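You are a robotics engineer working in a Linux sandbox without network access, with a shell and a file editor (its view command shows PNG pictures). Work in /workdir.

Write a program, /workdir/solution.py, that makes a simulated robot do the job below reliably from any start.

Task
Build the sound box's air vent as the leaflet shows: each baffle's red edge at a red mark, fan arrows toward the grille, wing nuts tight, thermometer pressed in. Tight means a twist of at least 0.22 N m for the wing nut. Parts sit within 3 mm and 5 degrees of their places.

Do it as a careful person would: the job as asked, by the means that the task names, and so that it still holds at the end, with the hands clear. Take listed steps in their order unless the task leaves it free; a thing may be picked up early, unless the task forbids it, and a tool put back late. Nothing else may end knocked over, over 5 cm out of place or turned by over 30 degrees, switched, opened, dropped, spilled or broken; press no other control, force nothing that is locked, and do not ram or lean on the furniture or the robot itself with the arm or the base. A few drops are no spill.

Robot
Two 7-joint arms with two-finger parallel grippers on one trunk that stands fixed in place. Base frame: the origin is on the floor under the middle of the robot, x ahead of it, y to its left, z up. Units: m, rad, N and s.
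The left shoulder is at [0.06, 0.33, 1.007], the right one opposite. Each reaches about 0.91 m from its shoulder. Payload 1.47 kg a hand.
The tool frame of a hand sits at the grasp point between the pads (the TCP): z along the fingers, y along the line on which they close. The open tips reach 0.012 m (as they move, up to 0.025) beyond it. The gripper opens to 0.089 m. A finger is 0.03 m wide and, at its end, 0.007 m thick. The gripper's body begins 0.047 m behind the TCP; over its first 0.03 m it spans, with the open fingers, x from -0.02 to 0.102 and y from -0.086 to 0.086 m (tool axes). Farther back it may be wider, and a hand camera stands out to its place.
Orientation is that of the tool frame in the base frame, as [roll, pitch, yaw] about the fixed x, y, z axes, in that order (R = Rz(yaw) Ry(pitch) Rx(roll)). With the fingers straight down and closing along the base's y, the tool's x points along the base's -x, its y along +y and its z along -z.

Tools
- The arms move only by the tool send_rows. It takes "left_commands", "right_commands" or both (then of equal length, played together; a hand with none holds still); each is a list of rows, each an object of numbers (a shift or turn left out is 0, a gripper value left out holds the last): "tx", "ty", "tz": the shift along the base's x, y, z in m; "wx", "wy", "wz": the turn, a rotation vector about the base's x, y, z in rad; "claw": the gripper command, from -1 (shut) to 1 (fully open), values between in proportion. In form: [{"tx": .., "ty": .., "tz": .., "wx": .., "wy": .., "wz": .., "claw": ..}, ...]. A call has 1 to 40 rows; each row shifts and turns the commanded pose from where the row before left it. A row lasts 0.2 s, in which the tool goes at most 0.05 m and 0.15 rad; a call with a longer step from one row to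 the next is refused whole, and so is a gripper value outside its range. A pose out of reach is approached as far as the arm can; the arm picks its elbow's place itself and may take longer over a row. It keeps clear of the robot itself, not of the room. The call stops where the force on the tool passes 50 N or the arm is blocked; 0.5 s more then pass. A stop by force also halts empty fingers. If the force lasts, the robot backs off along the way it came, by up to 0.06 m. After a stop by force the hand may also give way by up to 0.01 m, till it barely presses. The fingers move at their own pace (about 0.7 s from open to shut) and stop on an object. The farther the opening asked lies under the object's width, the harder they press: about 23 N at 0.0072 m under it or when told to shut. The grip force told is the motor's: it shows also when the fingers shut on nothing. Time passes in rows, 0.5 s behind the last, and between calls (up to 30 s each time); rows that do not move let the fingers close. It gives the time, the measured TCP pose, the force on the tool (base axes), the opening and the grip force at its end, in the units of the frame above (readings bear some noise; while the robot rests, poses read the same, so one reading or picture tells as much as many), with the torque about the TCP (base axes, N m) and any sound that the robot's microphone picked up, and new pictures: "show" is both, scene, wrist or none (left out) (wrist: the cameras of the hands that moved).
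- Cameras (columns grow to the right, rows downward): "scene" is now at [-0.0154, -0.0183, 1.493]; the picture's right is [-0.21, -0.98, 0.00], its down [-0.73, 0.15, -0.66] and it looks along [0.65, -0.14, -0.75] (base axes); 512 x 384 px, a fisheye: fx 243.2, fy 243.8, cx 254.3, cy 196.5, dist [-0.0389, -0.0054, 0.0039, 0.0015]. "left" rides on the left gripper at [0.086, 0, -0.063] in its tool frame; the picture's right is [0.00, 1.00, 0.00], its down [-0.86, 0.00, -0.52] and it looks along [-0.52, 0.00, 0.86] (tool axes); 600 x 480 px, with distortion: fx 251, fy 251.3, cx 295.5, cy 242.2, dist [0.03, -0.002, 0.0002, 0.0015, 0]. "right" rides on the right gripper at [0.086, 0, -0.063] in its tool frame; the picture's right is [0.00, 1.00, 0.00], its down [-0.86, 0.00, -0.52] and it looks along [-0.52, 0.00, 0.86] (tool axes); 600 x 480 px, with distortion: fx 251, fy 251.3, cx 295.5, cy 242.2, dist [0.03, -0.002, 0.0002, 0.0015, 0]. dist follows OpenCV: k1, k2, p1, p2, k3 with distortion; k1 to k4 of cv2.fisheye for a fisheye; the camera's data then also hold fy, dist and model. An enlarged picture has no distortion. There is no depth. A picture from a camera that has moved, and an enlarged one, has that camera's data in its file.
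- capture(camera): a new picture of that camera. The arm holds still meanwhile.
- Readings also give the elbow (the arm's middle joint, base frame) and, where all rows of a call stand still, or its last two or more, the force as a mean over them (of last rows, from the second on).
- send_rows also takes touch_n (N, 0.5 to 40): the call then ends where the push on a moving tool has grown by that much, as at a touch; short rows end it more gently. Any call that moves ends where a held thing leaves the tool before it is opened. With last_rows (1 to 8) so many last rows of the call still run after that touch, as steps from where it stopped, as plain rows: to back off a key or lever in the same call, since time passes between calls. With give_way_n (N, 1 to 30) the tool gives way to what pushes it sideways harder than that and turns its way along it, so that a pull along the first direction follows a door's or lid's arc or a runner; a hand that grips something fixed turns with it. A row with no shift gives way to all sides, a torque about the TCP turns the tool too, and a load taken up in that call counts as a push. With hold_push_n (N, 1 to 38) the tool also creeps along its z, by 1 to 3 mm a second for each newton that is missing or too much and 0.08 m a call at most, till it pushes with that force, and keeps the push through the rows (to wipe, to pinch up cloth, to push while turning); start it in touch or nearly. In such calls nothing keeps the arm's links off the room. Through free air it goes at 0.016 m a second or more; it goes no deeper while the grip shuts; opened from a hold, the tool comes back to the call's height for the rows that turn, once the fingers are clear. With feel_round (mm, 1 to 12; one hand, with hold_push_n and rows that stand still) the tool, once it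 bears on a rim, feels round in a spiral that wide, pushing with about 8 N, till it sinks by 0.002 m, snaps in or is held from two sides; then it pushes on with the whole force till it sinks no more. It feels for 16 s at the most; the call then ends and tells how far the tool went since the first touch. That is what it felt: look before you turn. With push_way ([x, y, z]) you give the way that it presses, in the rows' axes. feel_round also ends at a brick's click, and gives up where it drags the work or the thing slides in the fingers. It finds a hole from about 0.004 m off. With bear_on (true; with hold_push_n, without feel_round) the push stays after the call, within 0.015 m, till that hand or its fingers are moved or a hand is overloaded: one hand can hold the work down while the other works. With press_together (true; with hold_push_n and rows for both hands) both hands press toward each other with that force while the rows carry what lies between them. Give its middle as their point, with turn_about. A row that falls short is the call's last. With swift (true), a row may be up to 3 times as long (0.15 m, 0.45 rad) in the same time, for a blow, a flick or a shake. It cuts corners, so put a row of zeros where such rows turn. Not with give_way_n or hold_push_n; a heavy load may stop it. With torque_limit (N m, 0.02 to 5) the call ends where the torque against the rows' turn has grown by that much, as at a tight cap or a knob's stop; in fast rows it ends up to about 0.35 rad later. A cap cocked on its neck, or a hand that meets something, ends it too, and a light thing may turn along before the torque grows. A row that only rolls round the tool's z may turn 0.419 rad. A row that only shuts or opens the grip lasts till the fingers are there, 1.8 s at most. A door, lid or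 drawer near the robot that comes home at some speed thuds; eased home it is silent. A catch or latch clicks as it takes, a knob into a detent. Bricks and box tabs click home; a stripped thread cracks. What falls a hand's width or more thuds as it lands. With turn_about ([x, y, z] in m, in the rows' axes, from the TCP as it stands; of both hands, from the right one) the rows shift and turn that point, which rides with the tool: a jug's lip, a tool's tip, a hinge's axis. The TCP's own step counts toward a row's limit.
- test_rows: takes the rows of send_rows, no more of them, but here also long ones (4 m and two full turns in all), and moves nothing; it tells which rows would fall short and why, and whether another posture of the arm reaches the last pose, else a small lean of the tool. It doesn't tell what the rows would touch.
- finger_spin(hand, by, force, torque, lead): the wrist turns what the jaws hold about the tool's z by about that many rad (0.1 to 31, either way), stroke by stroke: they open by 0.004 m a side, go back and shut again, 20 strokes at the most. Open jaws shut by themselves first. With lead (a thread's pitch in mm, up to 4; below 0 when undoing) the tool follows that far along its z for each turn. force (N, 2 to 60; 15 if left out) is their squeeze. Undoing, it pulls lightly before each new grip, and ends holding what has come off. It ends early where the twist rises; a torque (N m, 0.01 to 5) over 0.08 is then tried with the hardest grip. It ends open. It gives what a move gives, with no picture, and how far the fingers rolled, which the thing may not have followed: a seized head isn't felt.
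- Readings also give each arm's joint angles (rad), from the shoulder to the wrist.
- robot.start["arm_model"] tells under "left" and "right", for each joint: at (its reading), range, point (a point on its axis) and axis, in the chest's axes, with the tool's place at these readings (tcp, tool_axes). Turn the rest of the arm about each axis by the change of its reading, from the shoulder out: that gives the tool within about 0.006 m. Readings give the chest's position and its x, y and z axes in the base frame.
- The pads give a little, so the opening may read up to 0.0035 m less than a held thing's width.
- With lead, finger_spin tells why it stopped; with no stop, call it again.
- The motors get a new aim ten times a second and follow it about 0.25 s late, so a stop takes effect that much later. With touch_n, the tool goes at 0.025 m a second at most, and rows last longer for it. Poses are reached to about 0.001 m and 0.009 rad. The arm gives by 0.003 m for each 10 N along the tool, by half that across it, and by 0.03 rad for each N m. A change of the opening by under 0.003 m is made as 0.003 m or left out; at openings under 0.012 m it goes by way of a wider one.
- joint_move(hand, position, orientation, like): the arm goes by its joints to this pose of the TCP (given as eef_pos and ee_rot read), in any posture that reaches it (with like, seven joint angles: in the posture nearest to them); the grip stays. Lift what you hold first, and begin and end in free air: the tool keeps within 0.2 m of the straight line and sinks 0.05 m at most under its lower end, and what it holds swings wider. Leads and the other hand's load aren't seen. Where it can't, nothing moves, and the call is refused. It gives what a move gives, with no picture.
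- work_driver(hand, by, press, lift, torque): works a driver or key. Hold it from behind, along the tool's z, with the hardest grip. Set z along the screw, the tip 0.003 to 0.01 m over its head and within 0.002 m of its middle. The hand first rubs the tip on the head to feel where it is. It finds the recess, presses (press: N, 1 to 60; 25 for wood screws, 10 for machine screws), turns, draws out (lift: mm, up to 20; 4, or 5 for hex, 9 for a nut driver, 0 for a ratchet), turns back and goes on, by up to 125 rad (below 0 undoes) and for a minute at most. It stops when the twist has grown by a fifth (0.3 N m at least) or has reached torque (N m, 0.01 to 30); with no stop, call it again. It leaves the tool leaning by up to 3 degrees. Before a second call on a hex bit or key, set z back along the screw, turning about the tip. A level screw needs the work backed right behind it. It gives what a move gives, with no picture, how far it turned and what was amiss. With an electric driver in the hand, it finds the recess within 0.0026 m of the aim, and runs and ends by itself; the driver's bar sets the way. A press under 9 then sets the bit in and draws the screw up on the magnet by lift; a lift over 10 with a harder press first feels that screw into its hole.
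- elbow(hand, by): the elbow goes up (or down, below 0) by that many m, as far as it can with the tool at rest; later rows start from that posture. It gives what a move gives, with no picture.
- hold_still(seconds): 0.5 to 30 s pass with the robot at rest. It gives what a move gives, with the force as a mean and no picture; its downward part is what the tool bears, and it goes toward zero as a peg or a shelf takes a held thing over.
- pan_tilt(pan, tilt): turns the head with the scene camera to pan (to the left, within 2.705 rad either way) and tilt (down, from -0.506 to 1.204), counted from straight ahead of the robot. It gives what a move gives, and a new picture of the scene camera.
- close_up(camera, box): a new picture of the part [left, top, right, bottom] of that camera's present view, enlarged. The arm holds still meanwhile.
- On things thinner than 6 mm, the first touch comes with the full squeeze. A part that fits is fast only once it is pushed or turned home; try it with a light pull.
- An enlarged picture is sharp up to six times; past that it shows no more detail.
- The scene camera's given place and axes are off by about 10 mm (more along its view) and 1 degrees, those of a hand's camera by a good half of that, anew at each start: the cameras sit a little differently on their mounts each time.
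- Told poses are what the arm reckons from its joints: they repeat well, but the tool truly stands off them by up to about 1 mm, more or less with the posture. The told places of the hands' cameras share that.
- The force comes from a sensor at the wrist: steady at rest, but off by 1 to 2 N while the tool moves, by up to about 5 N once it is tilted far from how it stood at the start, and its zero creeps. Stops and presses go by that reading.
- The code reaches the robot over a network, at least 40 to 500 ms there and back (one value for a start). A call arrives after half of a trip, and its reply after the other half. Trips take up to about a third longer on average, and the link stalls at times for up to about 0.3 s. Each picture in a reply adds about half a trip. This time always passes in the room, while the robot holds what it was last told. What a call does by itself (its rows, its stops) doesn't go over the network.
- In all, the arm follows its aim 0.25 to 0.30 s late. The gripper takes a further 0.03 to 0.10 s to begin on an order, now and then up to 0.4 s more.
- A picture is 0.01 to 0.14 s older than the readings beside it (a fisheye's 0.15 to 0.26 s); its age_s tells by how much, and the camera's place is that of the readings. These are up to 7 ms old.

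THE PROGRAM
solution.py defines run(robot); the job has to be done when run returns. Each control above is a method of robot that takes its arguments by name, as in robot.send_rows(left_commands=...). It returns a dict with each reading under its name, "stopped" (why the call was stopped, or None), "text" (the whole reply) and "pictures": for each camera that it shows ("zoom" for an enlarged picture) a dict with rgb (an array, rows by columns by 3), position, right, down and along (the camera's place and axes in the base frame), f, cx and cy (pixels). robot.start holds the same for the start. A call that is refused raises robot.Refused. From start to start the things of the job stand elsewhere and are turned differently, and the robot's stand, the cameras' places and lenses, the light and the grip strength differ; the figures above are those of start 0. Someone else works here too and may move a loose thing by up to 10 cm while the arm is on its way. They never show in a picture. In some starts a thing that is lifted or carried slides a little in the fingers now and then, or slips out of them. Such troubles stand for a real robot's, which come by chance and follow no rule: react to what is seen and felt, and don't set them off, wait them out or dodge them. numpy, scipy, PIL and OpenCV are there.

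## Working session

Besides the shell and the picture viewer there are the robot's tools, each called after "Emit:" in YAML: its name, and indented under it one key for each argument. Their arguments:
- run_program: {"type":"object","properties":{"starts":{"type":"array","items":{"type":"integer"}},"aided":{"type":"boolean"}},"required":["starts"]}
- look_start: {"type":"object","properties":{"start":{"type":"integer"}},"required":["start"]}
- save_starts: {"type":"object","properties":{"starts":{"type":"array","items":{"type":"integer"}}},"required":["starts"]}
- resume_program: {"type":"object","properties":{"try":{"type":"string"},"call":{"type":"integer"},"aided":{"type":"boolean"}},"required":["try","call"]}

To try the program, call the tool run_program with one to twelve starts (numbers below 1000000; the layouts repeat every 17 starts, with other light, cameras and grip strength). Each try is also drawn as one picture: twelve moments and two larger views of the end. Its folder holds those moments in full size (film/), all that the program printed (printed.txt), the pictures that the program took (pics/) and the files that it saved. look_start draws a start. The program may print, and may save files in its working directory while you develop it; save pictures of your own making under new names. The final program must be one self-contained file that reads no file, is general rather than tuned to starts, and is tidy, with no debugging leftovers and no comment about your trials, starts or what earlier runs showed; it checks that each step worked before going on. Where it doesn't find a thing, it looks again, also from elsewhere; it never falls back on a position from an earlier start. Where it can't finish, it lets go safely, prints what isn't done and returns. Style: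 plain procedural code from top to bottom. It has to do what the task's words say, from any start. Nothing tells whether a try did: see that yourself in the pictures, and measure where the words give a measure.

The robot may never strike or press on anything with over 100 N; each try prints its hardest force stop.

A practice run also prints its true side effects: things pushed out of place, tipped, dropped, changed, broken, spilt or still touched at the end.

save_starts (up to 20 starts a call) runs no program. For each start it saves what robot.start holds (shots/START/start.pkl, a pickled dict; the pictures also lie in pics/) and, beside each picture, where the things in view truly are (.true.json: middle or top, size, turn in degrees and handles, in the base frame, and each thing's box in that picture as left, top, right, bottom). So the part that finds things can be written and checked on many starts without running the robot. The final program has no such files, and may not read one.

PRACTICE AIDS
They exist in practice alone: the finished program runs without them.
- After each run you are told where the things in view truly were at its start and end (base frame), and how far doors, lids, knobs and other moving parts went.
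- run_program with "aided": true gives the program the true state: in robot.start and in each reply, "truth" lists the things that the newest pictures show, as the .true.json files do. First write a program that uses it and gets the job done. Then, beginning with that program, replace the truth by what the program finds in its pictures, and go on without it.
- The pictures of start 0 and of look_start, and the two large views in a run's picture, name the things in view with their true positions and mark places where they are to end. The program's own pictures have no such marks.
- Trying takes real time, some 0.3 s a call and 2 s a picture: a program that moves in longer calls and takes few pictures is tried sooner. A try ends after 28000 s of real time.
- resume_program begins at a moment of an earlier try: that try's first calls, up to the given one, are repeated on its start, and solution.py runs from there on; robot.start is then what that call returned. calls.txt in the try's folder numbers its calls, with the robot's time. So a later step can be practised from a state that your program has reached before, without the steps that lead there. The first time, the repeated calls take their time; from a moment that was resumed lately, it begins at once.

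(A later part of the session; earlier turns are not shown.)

```bash
cd /workdir; cat dev/p3_see.py dev/p4_edges.py dev/p5_colours.py
```

```text
# ---------------------------------------------------------------- pictures

def told_pose(picture):
    T = shift(*picture["position"])
    T[:3, :3] = Rotation.from_matrix(np.array([picture["right"], picture["down"], picture["along"]]).T).as_matrix()
    return T


def eye(view):
    return view["carrier"] @ MOUNT[view["camera"]]


def project(view, points):
    local = carry(inverse(eye(view)), points)
    return view["f"] * local[..., :2] / np.maximum(local[..., 2:], 1e-3) + [view["cx"], view["cy"]]


def arms_now():
    return {hand: (tool(hand), opening(hand), joints(hand)) for hand in HANDS}


def close_view(camera, points):
    """An enlarged picture of the space that the points take up."""
    lens = LENS[camera]
    size, centre = np.array(lens["rgb"].shape[1::-1]), np.array([lens["cx"], lens["cy"]])
    if camera in HANDS:
        spots = project(dict(lens, camera=camera, carrier=tool(camera)), points)
    else:
        rays = unit(carry(inverse(told_pose(lens) @ MOUNT[camera]), points))
        spots = centre + lens["f"] * unit(rays[:, :2]) * np.arccos(rays[:, 2:])
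    spots = np.clip(spots, 0, size)
    half = np.minimum(np.maximum(np.ptp(spots, axis=0) / 2, 40), size / 2)
    middle = np.clip((spots.min(0) + spots.max(0)) / 2, half, size - half)
    picture = call("close_up", camera=camera, box=[int(v) for v in np.r_[middle - half, middle + half]])["pictures"]["zoom"]
    return dict(picture, camera=camera, carrier=tool(camera) if camera in HANDS else told_pose(picture), arms=arms_now())


def head_view():
    """The whole work place in one sharp picture, put together from enlarged ones."""
    lens = LENS["scene"] = call("pan_tilt", pan=-0.12, tilt=0.85)["pictures"]["scene"]
    f, cx, cy = 900.0, 850.0, 400.0
    rgb = np.zeros((1020, 1700, 3), np.uint8)
    for row, column in itertools.product((0, 1), (0, -1, 1)):
        angles = np.array([0.48 * column - 0.25, 0.42 * row - 0.40, 0.48 * column + 0.25, 0.42 * row + 0.08])
        box = lens["f"] * angles + [lens["cx"], lens["cy"]] * 2
        piece = call("close_up", camera="scene", box=[int(v) for v in box])["pictures"]["zoom"]
        k = f / piece["f"]
        onto = np.array([[k, 0, cx - k * piece["cx"]], [0, k, cy - k * piece["cy"]]])
        covered = cv2.warpAffine(np.ones(piece["rgb"].shape[:2], np.float32), onto, rgb.shape[1::-1]) > 0.999
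        laid = cv2.warpAffine(piece["rgb"], onto, rgb.shape[1::-1])
        filled = rgb.any(2)
        both = covered & filled
        exposure = np.median((rgb[both] + 0.5) / (laid[both] + 0.5), 0) if both.any() else 1.0
        rgb[covered & ~filled] = np.clip(laid[covered & ~filled] * exposure, 1, 255)
    return {"rgb": rgb, "f": f, "cx": cx, "cy": cy, "camera": "scene", "carrier": told_pose(piece), "arms": arms_now()}


def around(name, margin, T=None):
    """The corners of a thing's bounding box, grown by a margin."""
    hull = shape(name)["hull"]
    corners = np.array(list(itertools.product(*zip(hull.min(0) - margin, hull.max(0) + margin))))
    return carry(PLACE[name] if T is None else T, corners)


def square(point, half):
    return point + half * np.array([[1, 0, 0], [-1, 0, 0], [0, 1, 0], [0, -1, 0]])


def middle_of(name):
    return carry(PLACE[name], shape(name)["middle"][None])[0]


def aim_camera(hand, target, distance, side=0.0, lean=0.0, toward=0.0):
    """Takes the hand to where its camera looks down on a point, with the camera near one side of the hand."""
    outward = heading(target - shoulder(hand))
    options = list(itertools.product((0, -40, 40, -80, 80), (0, 12, 24, 36, 48), (0, -25, 25, -60, 60), (1, 1.2, 1.5)))
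    options.sort(key=lambda o: abs(o[0] - toward) / 4 + abs(o[1] - lean) + abs(o[2]) + 60 * o[3])
    for bearing, slant, roll, scale in options:
        T = (shift(*target) @ turn("z", outward + bearing) @ turn("y", -slant)
             @ pointing_down(side + roll - bearing - 90) @ shift(z=-distance * scale) @ turn("x", -12.0)
             @ inverse(MOUNT[hand]))
        found = posture_for(hand, [T], joints(hand)) if stretch_needed(hand, T) < STRETCH - 0.01 else None
        if found and strain(found[0]) < 1.2 and clearance(*arm_balls(hand, found[0]))[0] > 0.04:
            try:
                return travel(hand, found[0])
            except Trouble:
                continue
    raise Trouble("the %s hand finds no place to look from" % hand)


# ---------------------------------------------------------------- fitting a shape to the edges in pictures

def behind(boxes, T, points, origin, margin):
    """Which points are hidden from an origin by boxes that stand at T."""
    points, origin = ((points - T[:3, 3]) @ T[:3, :3]).T[:, None], (origin - T[:3, 3]) @ T[:3, :3]
    low, high = ((ends.T[..., None] - points) / (origin[:, None, None] - points + 1e-9)
                 for ends in (boxes[:, 0] - margin, boxes[:, 1] + margin))
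    enter, leave = np.minimum(low, high).max(0), np.maximum(low, high).min(0)
    return ((enter < leave) & (leave > 0) & (enter < 1)).any(0)


def finger_boxes(width):
    half, tip = width / 2 / MM, fingertip(width) / MM
    boxes = np.array([[[-15, half, tip - 38], [15, half + 7, tip]], [[-9, half, tip - 38], [9, half + 13, tip - 9]],
                      [[-17, half + 1, -60], [17, half + 28, tip - 34]], [[-30, 0, -110], [30, half + 45, -42]]])
    return np.sort(np.r_[boxes, boxes * [1, -1, 1]], axis=1) * MM


def behind_arms(view, points, margin):
    origin, hidden = eye(view)[:3, 3], np.zeros(len(points), bool)
    for hand, (pose, width, q) in view["arms"].items():
        hidden |= behind(finger_boxes(width), pose, points, origin, margin)
        if hand != view["camera"]:
            _, centres, radii = forward(hand, q)
            palm, sizes = hand_balls(width)
            centres = np.r_[centres[0], carry(pose, palm[sizes > 0.018])] - origin
            along = np.clip(unit(points - origin) @ centres.T, 0, np.linalg.norm(points - origin, axis=1)[:, None])
            squared = np.sum(centres ** 2, 1) + along ** 2 - 2 * along * (unit(points - origin) @ centres.T)
            hidden |= np.any(squared < (np.r_[radii, sizes[sizes > 0.018]] + margin) ** 2, 1)
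    return hidden


def in_sight(name, T, view, points):
    """Which of a thing's points lie in the picture with nothing known in front of them."""
    origin, points = eye(view)[:3, 3], carry(T, points)
    spots = project(view, points)
    seen = np.all((spots > 4) & (spots < np.array(view["rgb"].shape[1::-1]) - 5), 1)
    for other, place in dict(PLACE, **{name: T}).items():
        seen[seen] = ~behind(shape(other)["screens"], place, points[seen], origin, -0.3 * MM)
    seen[seen] = ~behind_arms(view, points[seen], 0.6 * MM)
    return seen


def outline(name, T, view):
    """The points of a thing's edges that a picture should show, and the edges' normals in the picture."""
    origin = carry(inverse(T), eye(view)[None, :3, 3])[0]
    edges = shape(name)["edges"]
    a, b = (np.sum((origin - edges[:, :3]) * edges[:, k:k + 3], 1) for k in (6, 9))
    sharp = np.linalg.norm(edges[:, 6:9], axis=1) > 0.9
    lines = [edges[(a * b < 0) | (sharp & (a > 0)), :6]]
    for (low, high, radius), side in itertools.product(shape(name)["rods"], (1, -1)):
        if np.hypot(*origin[:2]) > 1.2 * radius:
            angle = np.arctan2(origin[1], origin[0]) + side * np.arccos(radius / np.hypot(*origin[:2]))
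            lines.append([[radius * np.cos(angle), radius * np.sin(angle), z, 0, 0, 1] for z in spread(low, high, min(2.5 * MM, (high - low) / 6))])
    lines = np.concatenate(lines)
    lines = lines[in_sight(name, T, view, lines[:, :3])]
    run = unit(project(view, carry(T, lines[:, :3] + 0.1 * MM * lines[:, 3:])) - project(view, carry(T, lines[:, :3])))
    return lines[:, :3], run[:, ::-1] * [1, -1]


def across(view, T, points, normals):
    """Where edge points fall in the picture, counted along the edges' normals."""
    return np.sum(project(view, carry(T, points)) * normals, -1)


def tolerance(view, T, points):
    """By how many pixels a true edge may miss its place in the shape."""
    return np.hypot(0.5, 0.25 * MM * view["f"] / carry(inverse(eye(view)) @ T, points)[:, 2])


def edge_strength(view, T, points, normals, reach):
    """How clearly the picture shows an edge of the right direction, pixel by pixel to both sides of each point."""
    if "slopes" not in view:
        smooth = cv2.GaussianBlur(np.log(view["rgb"].astype(np.float32) + 20.0), (0, 0), 1.0)
        smooth -= 0.5 * smooth.mean(2, keepdims=True)
        view["slopes"] = [cv2.Sobel(smooth, -1, k, 1 - k, scale=0.125) for k in (1, 0)]
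    run = normals[:, None, ::-1] * [1, -1]
    line = project(view, carry(T, points))[:, None] + np.arange(-reach, reach + 1)[:, None] * normals[:, None]
    dx, dy = (np.mean([cv2.remap(slope, (line + k * run).astype(np.float32), None, cv2.INTER_LINEAR)
                       for k in (-2, 0, 2)], 0) for slope in view["slopes"])
    nx, ny = normals.T[:, :, None, None]
    return np.maximum(np.linalg.norm(dx * nx + dy * ny, axis=2) - 1.5 * np.linalg.norm(dx * ny - dy * nx, axis=2), 0)


def peaks_of(strength):
    """The worth (0 to 1) of each peak of edge strength, and its offset from the middle to a part of a pixel."""
    before, here, after = strength[:, :-2], strength[:, 1:-1], strength[:, 2:]
    worth = ((here > before) & (here >= after)) * here ** 2 / (here ** 2 + 0.008 ** 2 + 0.01 * here)
    part = 0.5 * (after - before) / np.maximum(2 * here - before - after, 1e-9)
    return worth, np.arange(here.shape[1]) - here.shape[1] // 2 + np.clip(part, -0.5, 0.5)


def matches(name, T, view, slack):
    """Edge points, their normals, where the nearest clear edges lie, their worth and their tolerance."""
    points, normals = outline(name, T, view)
    if not len(points):
        return points, normals, np.zeros(0), np.zeros(0), np.zeros(0)
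    sigma = tolerance(view, T, points)
    worth, offset = peaks_of(edge_strength(view, T, points, normals, int(2.5 * slack * sigma.max()) + 2))
    best = np.arange(len(points)), np.argmax(worth * np.exp(-0.5 * (offset / (slack * sigma[:, None])) ** 2), 1)
    return points, normals, across(view, T, points, normals) + offset[best], worth[best], sigma


def play(mm, degrees, frame=np.eye(4)):
    """The likely steps by which a pose may be off: shifts along and turns about a frame's axes."""
    sizes = np.r_[np.broadcast_to(mm, 3) * MM, np.radians(np.broadcast_to(degrees, 3))]
    return (sizes[:, None] * np.kron(np.eye(2), frame[:3, :3].T))[sizes > 0]


def snap(name, T, views, steps):
    """The mix of steps with which most of a thing's edges fall on edges of the pictures."""
    lines = []
    for view in views:
        points, normals = outline(name, T, view)
        if len(points):
            rate = (across(view, nudge(T, 0.01 * steps), points, normals) - across(view, T, points, normals)) / 0.01
            scale = np.linalg.norm(rate, axis=0).mean()
            worth, _ = peaks_of(edge_strength(view, T, points, normals, int(min(4 * scale + 6, 200))))
            lines.append((rate, scale, tolerance(view, T, points).mean(), worth))
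    chance = np.random.default_rng(0)
    best = np.zeros((1, len(steps)))
    for scatter in (1.3, 0.5, 0.25, 0.12, 0.06, 0.03):
        mixes = np.r_[best, best[np.arange(1500) % len(best)] + scatter * chance.normal(size=(1500, len(steps)))]
        score = -0.5 * np.sum(mixes ** 2, 1)
        for rate, scale, sigma, worth in lines:
            width = max(sigma, 0.15 * scatter * scale)
            wide = np.max([np.roll(worth, k, 1) * np.exp(-0.5 * (k / width) ** 2)
                           for k in range(-int(2 * width + 1), int(2 * width + 2))], 0)
            wide[:, [0, -1]] = 0
            index = np.clip(mixes @ rate + worth.shape[1] / 2, 0, worth.shape[1] - 1).astype(int)
            score += wide[np.arange(len(wide)), index].sum(1)
        best = mixes[np.argsort(-score)[:int(4 + 30 * scatter)]]
    return best[0]


def fit(name, T, views, steps):
    """The pose near T at which a thing's edges fit the pictures, and the share of them that do."""
    mix, share = snap(name, T, views, steps), 0.0
    for slack in (3.0, 2.0, 1.5, 1.2):
        pose = nudge(T, mix @ steps)
        normal, pull, hits = np.eye(len(steps)), -mix, []
        for view in views:
            points, normals, found, worth, sigma = matches(name, pose, view, slack)
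            here = across(view, pose, points, normals)
            rate = (across(view, nudge(T, mix @ steps + 0.01 * steps), points, normals) - here) / (0.01 * sigma)
            miss = (found - here) / sigma
            weight = 0.3 * worth / (1 + (miss / slack) ** 2) ** 2
            normal, pull = normal + (rate * weight) @ rate.T, pull + rate @ (weight * miss)
            hits += list((worth > 0.25) & (np.abs(miss) < 2.0))
        mix = mix + np.linalg.solve(normal, pull)
        share = np.sum(hits) / max(len(hits), 20 * len(views))
    return nudge(T, mix @ steps), share


def anchor(view, name):
    """Corrects a picture's viewpoint a little, so that it shows a thing where that is known to be."""
    seen, share = fit(name, PLACE[name], [view], play((2.5, 2.5, 1.5), (0.15, 0.15, 0.4)))
    view["carrier"] = PLACE[name] @ inverse(seen) @ view["carrier"]
    return share > 0.6


def mount_misses(x, hand, mount, duct, views, found):
    MOUNT[hand], PLACE["duct"] = nudge(mount, x[:6] @ play(5, 0.5)), nudge(duct, x[6:] @ play((20, 20, 0), (0, 0, 2)))
    misses = [(across(view, PLACE["duct"], points, normals) - at) * np.sqrt(worth) / sigma
              for view, (points, normals, at, worth, sigma) in zip(views, found)]
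    return np.concatenate(misses + [x])


def fit_mount(hand, views, poses):
    """Finds how a hand's camera sits on it from the duct's poses in its pictures. Tells whether all agree."""
    mount, duct = MOUNT[hand], PLACE["duct"]
    x = np.zeros(9)
    for slack in (1.5, 3.0, 2.0):
        found = [matches("duct", T, view, slack) for T, view in zip(poses, views)]
        x = least_squares(mount_misses, x, args=(hand, mount, duct, views, found), loss="soft_l1").x
        mount_misses(x, hand, mount, duct, views, found)
        poses = [PLACE["duct"]] * len(views)
    agree = min(fit("duct", PLACE["duct"], [view], play(0.2, 0.03))[1] for view in views) > 0.8
    if not agree:
        MOUNT[hand], PLACE["duct"] = mount, duct
    return agree


# ---------------------------------------------------------------- finding a shape by its colours

COLOURS = {    # ranges of warmth, tint and light, as logarithms and counted from the table top's
    "table": ((-0.10, 0.10), (-0.06, 0.06), (-0.9, 0.4)),
    "wood": ((0.52, 1.20), (-0.22, -0.05), (-0.5, 1.2)),
    "brown": ((0.48, 0.78), (-0.06, 0.08), (-1.6, -0.05)),
    "red": ((1.00, 2.20), (0.55, 1.40), (-1.6, 0.2)),
    "orange": ((1.15, 2.60), (-0.45, 0.35), (-1.4, 0.4)),
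    "green": ((-0.15, 0.45), (-1.30, -0.35), (-1.5, 0.5)),
    "blue": ((-0.80, -0.25), (-0.20, 0.05), (-1.4, 0.3)),
    "white": ((0.24, 0.46), (-0.09, 0.04), (0.0, 1.3)),
    "black": ((0.16, 0.44), (-0.10, 0.14), (-3.5, -0.25)),
    "steel": ((0.11, 0.44), (-0.06, 0.06), (-0.9, 1.4))}
TABLE_COLOUR = {}    # camera -> warmth, tint and light of the table top in its last picture
TABLE_RIM = []       # the corners of the table top


def colour_maps(view):
    """How well each pixel has each colour, in percent."""
    if "colours" not in view:
        red, green, blue = cv2.split(np.log(cv2.GaussianBlur(view["rgb"].astype(np.float32), (0, 0), 1.0) + 4.0))
        looks = np.dstack([red - blue, red + blue - 2 * green, green])
        if view["camera"] in TABLE_COLOUR:
            table = np.all(np.abs(looks - TABLE_COLOUR[view["camera"]]) < [0.09, 0.06, 1.2], 2)
        else:
            table = (looks[..., 0] < min(-0.08, np.percentile(looks[..., 0], 2) + 0.12)) & (green > 3.7)
        if table.mean() > 0.01 or view["camera"] not in TABLE_COLOUR:
            TABLE_COLOUR[view["camera"]] = np.median(looks[table], 0)
        looks -= TABLE_COLOUR[view["camera"]]
        maps = np.full((len(COLOURS),) + green.shape, 100, np.uint8)
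        for layer, ranges in zip(maps, COLOURS.values()):
            for values, (low, high), soft in zip(cv2.split(looks), ranges, (0.08, 0.06, 0.3)):
                layer[:] = layer * np.clip(0.7 + np.minimum(values - low, high - values) / soft, 0, 1)
        black = maps[list(COLOURS).index("black")]
        black[(looks[..., 2] < -1.1) & (looks[..., 0] < 0.44) & (np.abs(looks[..., 1]) < 0.25)] = 100
        maps[:, [0, -1]] = maps[:, :, [0, -1]] = 40
        view["colours"] = maps
    return view["colours"]


def colour_map(view, colour):
    return colour_maps(view)[list(COLOURS).index(colour)]


def pixel_of(view, points):
    spots = np.clip(project(view, points) + 0.5, 0, np.array(view["rgb"].shape[1::-1]) - 1).astype(int)
    return spots[..., 1], spots[..., 0]


def on_level(view, spots, z):
    """The points at height z that pixels show."""
    rays = np.c_[(spots - [view["cx"], view["cy"]]) / view["f"], np.ones(len(spots))] @ eye(view)[:3, :3].T
    return eye(view)[:3, 3] + rays * ((z - eye(view)[2, 3]) / np.minimum(rays[:, 2], -1e-3))[:, None]


def find_table(view):
    top = cv2.morphologyEx((colour_map(view, "table") > 60).astype(np.uint8), cv2.MORPH_OPEN, np.ones((15, 15)))
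    _, labels, stats, _ = cv2.connectedComponentsWithStats(top)
    large = 1 + np.flatnonzero(stats[1:, 4] > 0.1 * stats[1:, 4].max())
    rim = cv2.convexHull(cv2.findNonZero(np.isin(labels, large).astype(np.uint8)))
    TABLE_RIM[:] = on_level(view, cv2.approxPolyDP(rim, 4, True)[:, 0], TABLE)


def inside_table(points):
    """How far points lie inside the table's rim."""
    rim = np.array(TABLE_RIM)
    inward = unit(np.cross(np.roll(rim, -1, 0) - rim, UP))
    inward *= np.sign(np.sum((rim.mean(0) - rim) * inward, 1))[:, None]
    return (points @ inward.T - np.sum(rim * inward, 1)).min(-1)


def hull_mask(view, points, margin):
    mask = np.zeros(view["rgb"].shape[:2], np.uint8)
    corners = cv2.convexHull(project(view, points).astype(np.int32))
    cv2.fillConvexPoly(mask, corners, 1)
    return np.flatnonzero(cv2.polylines(mask, [corners], True, 1, 2 * margin))


def unclaimed_colours(name, view):
    """The colour maps, made undecided beside the table and where other known things account for them."""
    if "on table" not in view:
        rows, columns = view["rgb"].shape[:2]
        spots = np.stack(np.meshgrid(spread(0, columns, 6), spread(0, rows, 6)), 2)
        points = on_level(view, spots.reshape(-1, 2), TABLE)
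        free = ((inside_table(points) > 5 * MM) & ~behind_arms(view, points, 5 * MM)).reshape(spots.shape[:2])
        maps = np.maximum(colour_maps(view), (100 - colour_map(view, "table")) // 4)
        view["on table"] = np.where(cv2.resize(free.astype(np.uint8), (columns, rows)), maps, np.uint8(40))
    maps = view["on table"].copy()
    for other, T in PLACE.items():
        if other != name and carry(inverse(eye(view)) @ T, shape(other)["hull"])[:, 2].min() > 0.02:
            mask = hull_mask(view, carry(T, shape(other)["hull"]), 12 if other == "leaflet" else 4)
            for colour, layer in enumerate(maps.reshape(len(maps), -1)):
                own = other in ("leaflet", "filter", "grille", "fan") or colour in shape(other)["patches"][:, 7]
                layer[mask] = np.clip(layer[mask], 35, 45 if own else 100)
    return maps


def colour_score(patches, poses, view, maps):
    """For each pose: how much of the picture has the colours that the patches ask for, and what share.
    Steel counts only where it faces up, as elsewhere it mirrors what lies around it."""
    seen = (inverse(eye(view)) @ poses).astype(np.float32)
    patches = patches.astype(np.float32)
    x, y, z = (seen[:, k, :3] @ patches[:, :3].T + seen[:, k, 3:] for k in range(3))
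    scale = np.float32(view["f"]) / np.maximum(z, 0.01)
    column = np.clip(x * scale + np.float32(view["cx"] + 0.5), 0, maps.shape[2] - 1).astype(np.int32)
    row = np.clip(y * scale + np.float32(view["cy"] + 0.5), 0, maps.shape[1] - 1).astype(np.int32)
    percent = maps.take((patches[:, 7].astype(np.int32) * maps.shape[1] + row) * maps.shape[2] + column)
    origin = inverse(seen)[:, :3, 3]
    facing = origin @ patches[:, 3:6].T - np.sum(patches[:, :3] * patches[:, 3:6], 1)
    area = np.maximum(facing, 0) / np.linalg.norm(origin, axis=1, keepdims=True) * patches[:, 6]
    area *= (patches[:, 7] != list(COLOURS).index("steel")) | (poses[:, 2, :3] @ patches[:, 3:6].T > 0.25)
    of_colour = (patches[:, 7:] == np.unique(patches[:, 7])).astype(np.float32)
    weight = np.sqrt(area @ of_colour + 1e-12)
    score = np.sum((area * (percent / np.float32(100) - 0.5)) @ of_colour / weight, 1)
    return score, 0.5 + score / (weight.sum(1) + 1e-9)


def colour_share(name, T, view):
    """The share of what should be seen of a thing that has the right colour; less where little is in sight."""
    patches, origin = shape(name)["patches"], carry(inverse(T), eye(view)[None, :3, 3])
    patches = patches[np.sum((origin - patches[:, :3]) * patches[:, 3:6], 1) > 0]
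    seen = in_sight(name, T, view, patches[:, :3])
    if not seen.any():
        return 0.0
    return colour_score(patches[seen], T[None], view, colour_maps(view))[1][0] * min(1.0, 5 * seen.mean())


def match(name, T, views, steps, starts=0):
    """The pose near T that suits the pictures best in edges and colours, and its merit from 0 to 1."""
    best = T, 0.0
    mixes = np.r_[np.zeros((1, len(steps))), np.random.default_rng(0).normal(size=(starts, len(steps)))]
    for pose, sizes in zip(nudge(T, mixes @ steps), itertools.cycle([(0.7, 0.5, 0.3, 0.15), (0.3, 0.2)])):
        for size in sizes:
            pose, share = fit(name, pose, views, size * steps)
        merit = share * np.mean([colour_share(name, pose, view) for view in views])
        if merit > best[1] + 0.02:
            best = pose, merit
        if merit > 0.85:
            break
    return best


def joint_score(patches, poses, views, maps):
    return sum(colour_score(patches, poses, view, layers)[0] for view, layers in zip(views, maps))


def colour_fit(patches, T, views, maps, steps):
    chance = np.random.default_rng(0)
    for scatter in np.geomspace(1.0, 0.15, 2 * len(steps) - 1):
        poses = np.r_[T[None], nudge(T, scatter * chance.normal(size=(120, len(steps))) @ steps)]
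        T = poses[np.argmax(joint_score(patches, poses, views, maps))]
    return T


def guesses(patches, view, maps, stances):
    """Poses, in the given stances at any heading, that put some patch on a pixel of its colour."""
    chance, poses = np.random.default_rng(0), [np.zeros((0, 4, 4))]
    for colour in np.unique(patches[:, 7]):
        spots = np.argwhere(cv2.erode(maps[int(colour)], np.ones((2, 2))) > 60)[:, ::-1]
        spots = spots[inside_table(on_level(view, spots, stances[0, 2, 3] + patches[:, 2].mean())) > -0.03]
        if len(spots):
            T = turn("z", chance.uniform(0, 360, 20000)) @ chance.choice(stances, 20000)
            points = carry(T, chance.choice(patches[patches[:, 7] == colour, :3], 20000)[:, None])[:, 0]
            T[:, :3, 3] += on_level(view, chance.choice(spots, 20000), points[:, 2]) - points
            poses.append(T[inside_table(T[:, :3, 3]) > 0])
    return np.concatenate(poses)


def best_by_place(poses, scores, size, each):
    """Poses in the order of their scores, but only so many out of each square of the table."""
    poses = poses[np.argsort(-scores)]
    cell = np.floor(poses[:, :2, 3] / size) @ [1000, 1]
    keep = [np.flatnonzero(cell == k)[:each] for k in np.unique(cell)]
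    return poses[np.sort(np.concatenate(keep))] if keep else poses


def search(name, views, stances, tilt=0.0, tries=9):
    """The poses at which pictures may show a thing, each with its merit, the best first."""
    patches, radius = shape(name)["patches"], shape(name)["radius"]
    maps = [unclaimed_colours(name, view) for view in views]
    poses = np.concatenate([guesses(patches, view, layers, stances) for view, layers in zip(views, maps)])
    few = np.concatenate([np.random.default_rng(0).permutation(patches[patches[:, 7] == colour])[:24]
                          for colour in np.unique(patches[:, 7])])
    for some, keep in ((few, 4000), (patches, 1500)):
        scores = np.concatenate([joint_score(some, batch, views, maps) for batch in np.array_split(poses, 16)])
        poses = best_by_place(poses, scores, 2 * radius, keep // 4)[:keep]
    size, found = np.clip(0.1 * radius / MM, 3, 12), []
    while len(poses) and len(found) < tries:
        T = colour_fit(patches, poses[0], views, maps, play((size, size, tilt / 2), (tilt, tilt, 6 + tilt / 2)))
        found.append(match(name, T, views, play((size, size, 1.5 + tilt / 2), (0.4 + tilt / 2, 0.4 + tilt / 2, 9)) * 0.7))
        if sum(apart(found[-1][0], other, 0.0) < radius for other, _ in found) > 0.4 * tries:
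            poses = poses[np.linalg.norm((poses - poses[0])[:, :3, 3], axis=1) > radius]
        else:
            poses = poses[np.linalg.norm(carry(poses - poses[0], radius * np.eye(3)), axis=2).max(1) > 0.3 * radius]
    return sorted(found, key=lambda item: -item[1]) or [(np.eye(4), 0.0)]


def stances_of(name):
    """The ways in which a thing rests on the table or in its holder, apart from place and heading."""
    if kind(name) in PLATES:
        poses = [shift(z=(PLATES[kind(name)][1] + 3) * MM)]
    elif kind(name) == "wing nut":
        poses = combine(shift(z=[0.06, 0.0, 0.022, 0.114]), shift(z=[0.0, 6.8 * MM]) @ turn("x", [0.0, 112.0]))
    elif name == "thermometer":
        poses = shift(z=np.array([21.6, 21, 6, 76, 127]) * MM) @ turn("x", [72.7, 91, 180, 0, 0])
    elif name == "leaflet":
        poses = [shift(z=0.1365) @ turn("x", 60.0)]
    else:
        poses = [np.eye(4)]
    return shift(z=TABLE) @ np.array(poses)


def fallen_stances(name):
    """Ways in which a thing may lie after a fall: flat or anyhow, on the table or on something else."""
    chance = np.random.default_rng(0)
    poses = np.tile(turn("y", 90.0 * (kind(name) in PLATES)), (6000, 1, 1))
    poses[1000:, :3, :3] = Rotation.from_quat(chance.normal(size=(5000, 4))).as_matrix()
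    lowest = carry(poses, shape(name)["hull"])[..., 2].min(1)
    return shift(z=TABLE - lowest + np.maximum(chance.uniform(-0.06, 0.115, 6000), 0)) @ poses
```

```bash
cd /workdir; cat dev/p6_find.py dev/p7_grasp.py
```

```text
# ---------------------------------------------------------------- knowing where the things are

BAFFLES = ["baffle %d" % k for k in (1, 2, 3, 4)]
NUTS = ["wing nut 1", "wing nut 2"]
THINGS = ["duct", "leaflet", "lid", "nut holder", "rack 1", "rack 2", *BAFFLES, "filter", "grille", "fan", "thermometer"]
PARTS = ["lid", *BAFFLES, "filter", "grille", "fan", "thermometer", *NUTS]


def note(name, T):
    """Keeps a thing's pose; the parts that are built in go with the duct."""
    PLACE[name] = T
    if name in BUILT:
        BUILT[name] = inverse(PLACE["duct"]) @ T
    if name == "duct":
        PLACE.update({part: T @ local for part, local in BUILT.items() if part in PLACE})


def sample(layer, view, T, half, pitch):
    """A picture's values on a square grid in the x-y plane of a pose, and the grid's x and y."""
    x, y = np.meshgrid(*[spread(-half, half, pitch) * MM] * 2)
    return layer[pixel_of(view, carry(T, np.stack([x, y, 0 * x], 2)))].astype(float), x, y


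def fan_vote(T, view):
    """Above 0 if the fan's arrows point along the pose's x: by their barbs, and by the label that they point to."""
    labels, arrows = (combine(turns, shift(z=z * MM)) for turns, z in ((turn("y", [90.0, -90.0]), 12.6), (symmetries("fan"), 46.1)))
    vote = 0.0
    for spot in np.r_[labels, arrows]:
        facing = unit(carry(inverse(T @ spot), eye(view)[None, :3, 3]))[0, 2]
        if facing > 0.3 and in_sight("fan", T, view, carry(spot, square(np.zeros(3), 0.01))).all():
            orange, x, y = sample(colour_map(view, "orange") > 50, view, T @ spot, 12, 0.5)
            if abs(spot[0, 2]) > 0.5:
                vote += facing * spot[0, 2] * np.sign(orange.mean() - 0.2)
            elif 0.03 < orange.mean() < 0.3:
                barbs = orange * (y - np.average(y, weights=orange)) ** 2
                vote += facing * np.clip((np.average(x, weights=barbs) - np.average(x, weights=orange)) / MM, -1, 1)
    return vote


def bars_vote(T, view):
    """Above 0 if the grille's bars run along the pose's y."""
    if abs(unit(carry(inverse(T), eye(view)[None, :3, 3]))[0, 0]) < 0.4:
        return 0.0
    light = sample(view["rgb"][..., 1], view, T @ turn("y", 90.0), 30, 1.0)[0]
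    return np.log((np.abs(np.diff(light.mean(0))).mean() + 0.5) / (np.abs(np.diff(light.mean(1))).mean() + 0.5))


def right_way_round(name, T, views):
    """Tells apart those poses of the fan and of the grille that have the same outline."""
    if name == "fan" and sum(fan_vote(T, view) for view in views) < 0:
        return T @ turn("z", 180.0)
    if name == "grille" and len(views) > 1 and sum(bars_vote(T, view) for view in views) < -0.3:
        return T @ turn("x", 90.0)
    return T


def follow(name, view, mm=5.0):
    """Looks for a thing near its known pose. Gives the merit with which it is there, or 0."""
    T, merit = match(name, PLACE[name], [view], play((mm, mm, 0.5), (0.4, 0.4, min(0.4 / shape(name)["radius"], 7))), 7)
    if merit < (0.62 if name in ("duct", "lid") else 0.4):
        return 0.0
    note(name, right_way_round(name, T, [view]))
    return merit


def take_stock(names, view):
    """Finds things in the head's picture. The second round profits from knowing the others."""
    for least in (0.1, 0.4):
        for name in names:
            known = follow(name, view) if name in PLACE else 0.0
            if known < 0.65:
                last = PLACE.pop(name, None)
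                T, merit = search(name, [view], stances_of(name))[0]
                if max(known, merit) > least:
                    note(name, last if known > merit - 0.05 else right_way_round(name, T, [view]))
                elif last is not None:
                    DOUBT.setdefault(name, last[:3, 3])


def views_of(spot, half):
    """Pictures of a spot from three sides, by the nearer hand."""
    hand, views = "left" if spot[1] > 0 else "right", []
    park(OTHER[hand])
    for lean, toward in ((36, -80), (0, 0), (36, 80)):
        aim_camera(hand, spot, 0.26, 0.0, lean, toward)
        if opening(hand) < 0.085:
            jaws(hand, 0.089)
        views.append(close_view(hand, square(spot, half)))
    return views


def look_for(name):
    """Finds a part with the hands' cameras: first where it is likely to be, then all over the table."""
    likely = [middle_of(name)] if name in PLACE else []
    likely += [DOUBT[name] if name in DOUBT else middle_of("nut holder" if "nut holder" in PLACE else "duct")]
    grid = np.array(list(itertools.product((0.42, 0.6, 0.78), np.arange(-0.62, 0.5, 0.18), [0])))
    spots, tried = likely + sorted(grid, key=lambda spot: np.linalg.norm(spot - likely[-1])), []
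    PLACE.pop(name, None)
    while spots and len(tried) < 20:
        spot = np.r_[spots.pop(0)[:2], TABLE + 0.05]
        if all(np.linalg.norm(spot - other) > 0.05 for other in tried):
            tried.append(spot)
            views = views_of(spot, 0.1 + shape(name)["radius"])
            found = search(name, views, stances_of(name))
            if found[0][1] < 0.75:
                found += search(name, views, fallen_stances(name), 12.0, 15)
            T, merit = max(found, key=lambda item: item[1])
            if merit > 0.45:
                DOUBT.pop(name, None)
                return note(name, right_way_round(name, T, views))
            if merit > 0.2:
                spots.insert(0, T[:3, 3])
    raise Trouble("the %s is nowhere to be seen" % kind(name))


def survey():
    """Finds, with the head, the things that stand loose; the wing nuts are too small for that."""
    for hand in HANDS:
        park(hand)
    known = list(BUILT) + [name for name, _ in HELD.values()]
    take_stock([name for name in THINGS if name not in known], head_view())
    if "duct" not in PLACE:
        raise Trouble("the duct is not in sight")


def find_duct(view):
    """The duct's pose as the head's camera shows it before it is calibrated."""
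    found = search("duct", [view], shift(z=TABLE + np.array([0.0, -0.015, 0.015])), tries=6)
    found = [match("duct", T, [view], play((7, 7, 30), 2.0, eye(view)), 4) for T, _ in found]
    T, merit = max(found, key=lambda item: item[1])
    if merit < 0.55:
        raise Trouble("the duct is not in sight")
    return T


def calibrate(attempt):
    """Measures on the duct how the three cameras sit on their mounts."""
    for hand in HANDS:
        park(hand)
    PLACE.clear()
    view = head_view()
    find_table(view)
    seen = find_duct(view)
    spot = on_level(view, project(view, carry(seen, 0.105 * UP[None])), TABLE + 0.105)[0]
    note("duct", shift(*spot[:2], TABLE) @ turn("z", heading(seen[:, 0])))
    take_stock(["leaflet"], dict(view, carrier=PLACE["duct"] @ inverse(seen) @ view["carrier"]))
    for hand in HANDS[::-1]:
        target, views = middle_of("duct") + [0, 0.09 * SIDE[hand], 0.045], []
        for side, lean in ((130, 12), (40, 24), (-50, 0), (-140, 36)):
            aim_camera(hand, target, 0.27 + 0.01 * attempt, side * SIDE[hand] + 15 * attempt, lean)
            views.append(close_view(hand, square(target, 0.13)))
        park(hand)
        poses = [match("duct", PLACE["duct"], [one], play((20, 20, 10), (0.8, 0.8, 1.5)), 40)[0] for one in views]
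        if not fit_mount(hand, views, poses):
            raise Trouble("the %s camera's pictures of the duct do not agree" % hand)
    MOUNT["scene"] = inverse(view["carrier"]) @ PLACE["duct"] @ inverse(seen) @ eye(view)
    find_table(view)
    NOW["calibrated"] = True


# ---------------------------------------------------------------- choosing a grasp

APPROACH = 0.06
RETREAT = 0.04
LIFT = 0.03
SHALLOW = 2.0    # the drawback of a grasp with the very tips of the fingers
LEDGES = {       # what can be pinched on a plate that lies flat: where the tips go, the jaws' roll and its width
    "baffle": ((4, -17, 28), 90.0, 45), "filter": ((5, 0, 42.5), 0.0, 9),
    "grille": ((1, 0, 42), 0.0, 10), "fan": ((7, 0, 43), 0.0, 6)}


def symmetries(name):
    """The turns after which a thing is as before."""
    flips = turn("y", [0.0, 180.0])
    return {"baffle": flips, "grille": flips, "filter": turn("x", np.arange(0, 360, 90)),
            "fan": turn("x", np.arange(0, 360, 90))}.get(kind(name), flips[:1])


def grasps_of(name):
    """The ways to hold a thing: tool poses in its frame, the width held, the jaws' room around it, and a drawback."""
    sides = pointing_down(np.array([90.0, -90.0]))
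    if kind(name) in PLATES:
        thick, half = PLATES[kind(name)]
        places = ((-15, 0.0),) if kind(name) == "baffle" else ((0, 0.0), (-18, 0.4), (18, 0.4))
        by_edge = [(combine(shift(0, y * MM, (half - depth) * MM), turn("x", np.arange(-60, 61, 5)), sides, shift(z=-6 * MM)),
                    thick * MM, 16 * MM, aside + shallow) for y, aside in places for depth, shallow in ((13, 0.0), (2, 0.4))]
        ledge, roll, width = LEDGES[kind(name)]
        by_face = np.concatenate([combine(shift(*np.multiply(ledge, [s, 1, 1]) * MM), turn("y", 90.0 * s), turn("z", roll),
                                          sides, shift(z=-fingertip(width * MM))) for s in (1, -1)])
        return by_edge + [(by_face, width * MM, 14 * MM, SHALLOW)]
    if name == "duct":
        return [(combine(shift(8 * MM, y * MM, 95 * MM), turn("z", 90.0), turn("x", np.arange(-20, 21, 10)), sides,
                         shift(z=-6 * MM)), 15 * MM, 20 * MM, 0.0) for y in (49.5, -49.5)]
    if name == "lid":
        tilts = np.arange(-30, 31, 5)
        low = shift(z=(11.5 + 15 * np.abs(np.sin(np.radians(tilts)))) * MM) @ turn("x", tilts)
        return [(combine(turn("z", 90.0), low, sides, shift(z=-25 * MM)), 18 * MM, 22 * MM, 0.0)]
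    if kind(name) == "wing nut":
        tilts = np.arange(0, 31, 10)
        corner = shift(0, (9.5 + 6 * np.tan(np.radians(tilts))) * MM, 4 * MM) @ turn("x", tilts)
        by_wing = combine(turn("z", [90.0, -90.0]), corner, shift(y=15 * MM), sides, shift(z=-fingertip(3 * MM)))
        by_tips = combine(shift(z=12 * MM), turn("z", np.add.outer([0, 180], np.arange(-12, 13, 4))), turn("x", np.arange(75, 96, 4)),
                          turn("z", 90.0), sides, shift(z=2.5 * MM - fingertip(52 * MM)))
        return [(by_wing, 3 * MM, 17 * MM, 0.0), (by_tips, 38 * MM, 14 * MM, SHALLOW)]
    rolls = turn("z", np.arange(0, 360, 10))
    across = combine(rolls, turn("x", np.arange(0, 141, 10)), sides, shift(z=-16 * MM))
    faces = combine(rolls, turn("x", -90.0), turn("z", 90.0), sides, shift(z=-36 * MM))
    stem = combine(shift(z=-34 * MM), rolls, turn("x", np.arange(60, 131, 10)), sides, shift(z=-20 * MM))
    return [(across, 42 * MM, 12 * MM, 0.0), (faces, 12 * MM, 14 * MM, 0.5), (stem, 3.5 * MM, 14 * MM, 1.0)]


def waypoints(at, back, lift):
    return [at, at @ shift(z=-back), shift(z=lift) @ at]


def grasp_cost(hand, name, T, grasps, width, back, lift):
    """How awkward each grasp is with the thing at T; endless where the hand does not reach or has no room."""
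    at = T @ grasps
    stretch = np.max([stretch_needed(hand, poses) for poses in waypoints(at, back, lift)], 0)
    cost = (2.0 * (1 + at[:, 2, 2]) + 3.0 * (at[:, 2, 2] > -0.3) + 0.5 * np.maximum(-at[:, 2, 0], 0)
            + 12.0 * np.maximum(stretch - 0.58, 0) + np.where((stretch < STRETCH - 0.008) & (at[:, 2, 2] < 0.05), 0, np.inf))
    fine = np.isfinite(cost)
    if fine.any():
        points, radii = hand_balls(width)
        body = radii > 0.01
        radii = radii + 4 * MM * body
        gap = np.min([clearance(carry(poses, points), radii, [name]) for poses in waypoints(at[fine], back, lift)], 0)
        gap = np.minimum(gap, gap_to(name, T, carry(at[fine], points[body]), radii[body] - 4 * MM))
        cost[fine] += np.where(gap > 1.5 * MM, 60.0 * np.maximum(6 * MM - gap, 0), np.inf)
    return cost


def grasp_options(name, place, base, seats, lift, ways=None):
    """The ways to take a thing from a place to one of the seats on a base, the likeliest first."""
    options = []
    for hand, T, (grasps, width, room, drawback) in itertools.product(HANDS, place @ symmetries(name), ways or grasps_of(name)):
        grasps = grasps[grasps[:, 2, 2] < -0.999] if name in NUTS and base else grasps
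        first = drawback + (apart(T, place) > MM) + grasp_cost(hand, name, T, grasps, width + room, APPROACH, LIFT)
        grasps, first = grasps[np.isfinite(first)], first[np.isfinite(first)]
        for seat in seats if len(grasps) else ():
            cost = first + grasp_cost(hand, name, pose_of(base) @ seat, grasps, width + 10 * MM, RETREAT, lift)
            options += [{"cost": c, "name": name, "from": T, "hand": hand, "grasp": grasp, "width": width, "room": room,
                         "shallow": drawback == SHALLOW, "base": base, "seat": seat, "lift": lift}
                        for c, grasp in zip(cost, grasps) if np.isfinite(c)]
    return sorted(options, key=lambda plan: plan["cost"])


def best_option(options):
    """The option for which the arm has the easiest postures at both ends, or None."""
    best = None
    for plan in options[:80]:
        if best and plan["cost"] + 0.3 > best["cost"]:
            break
        ends = [posture_for(plan["hand"], waypoints(T @ plan["grasp"], back, lift)) for T, back, lift in
                ((plan["from"], APPROACH, LIFT), (pose_of(plan["base"]) @ plan["seat"], RETREAT, plan["lift"]))]
        if all(ends) and (not best or plan["cost"] + ends[0][1] + ends[1][1] < best["cost"]):
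            best = dict(plan, cost=plan["cost"] + ends[0][1] + ends[1][1])
    return best


def resting_places(name):
    """Spot by spot, the poses in which a thing can be put down: turned round in its rack, on the table or on the lid."""
    for rack in ("rack 1", "rack 2"):
        if kind(name) in PLATES and rack in PLACE:
            if np.all(np.abs((inverse(PLACE[rack]) @ PLACE[name])[:3, 3] - [0, 0, 0.051]) < [0.1, 0.01, 0.003]):
                yield [PLACE[name] @ turn("z", 180.0)]
    stance = shift(z=TABLE - shape(name)["hull"][:, 2].min())
    if name == "thermometer":
        stance = shift(z=TABLE + 21.7 * MM) @ turn("x", 81.0) @ turn("z", np.arange(0, 360, 30))
    spots = np.array(list(itertools.product(np.arange(0.3, 0.7, 0.02), np.arange(-0.72, 0.61, 0.04), [0.0])))
    room = np.minimum(clearance(spots[:, None] + (TABLE + 0.01) * UP, 0.06, [name, "table"]), inside_table(spots) - 0.06)
    worth = room - 0.15 * np.linalg.norm(spots - [0.42, 0, 0], axis=1)
    for spot in best_by_place(shift(*spots[room > -0.02].T), worth[room > -0.02], 0.12, 1)[:25 if kind(name) in PLATES else 4]:
        yield combine(spot, turn("z", np.arange(0, 360, 30)), stance)
    for x, y in itertools.product((-0.12, 0.12), (0.025, -0.025)) if name in NUTS else ():
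        yield combine(PLACE["duct"], shift(x, y, 0.114), turn("z", np.arange(0, 360, 30)))


def pose_of(base):
    return PLACE[base] if base else np.eye(4)


def routes_by(name, rests, seats, lift):
    """A few plans that put a thing down in one of the resting poses, from which it can be taken to a seat."""
    options, plans = grasp_options(name, PLACE[name], None, rests, LIFT), []
    while options and len(plans) < 4:
        rest_pose = options[0]["seat"]
        plan = best_option([option for option in options if np.array_equal(option["seat"], rest_pose)])
        options = [option for option in options if not np.array_equal(option["seat"], rest_pose)]
        onward = plan and best_option(grasp_options(name, rest_pose, "duct", seats, lift))
        if onward:
            plans.append(dict(plan, cost=plan["cost"] + onward["cost"]))
    return plans


def choose_route(names, seats, lift):
    """A plan for one of the things: straight to a seat in the duct or, where that is awkward, to a resting place."""
    loose = [name for name in names if name not in BUILT]
    plans = list(filter(None, [best_option(grasp_options(name, PLACE[name], "duct", seats, lift)) for name in loose]))
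    for name in loose if all(plan["cost"] > 4 for plan in plans) else ():
        for rests in resting_places(name):
            found = routes_by(name, rests, seats, lift)
            plans += found
            if found and (len(plans) > 3 or len(rests) == 1):
                break
    if not plans:
        raise Trouble("no hand can bring the %s to its place" % kind(names[0]))
    return min(plans, key=lambda plan: plan["cost"])
```

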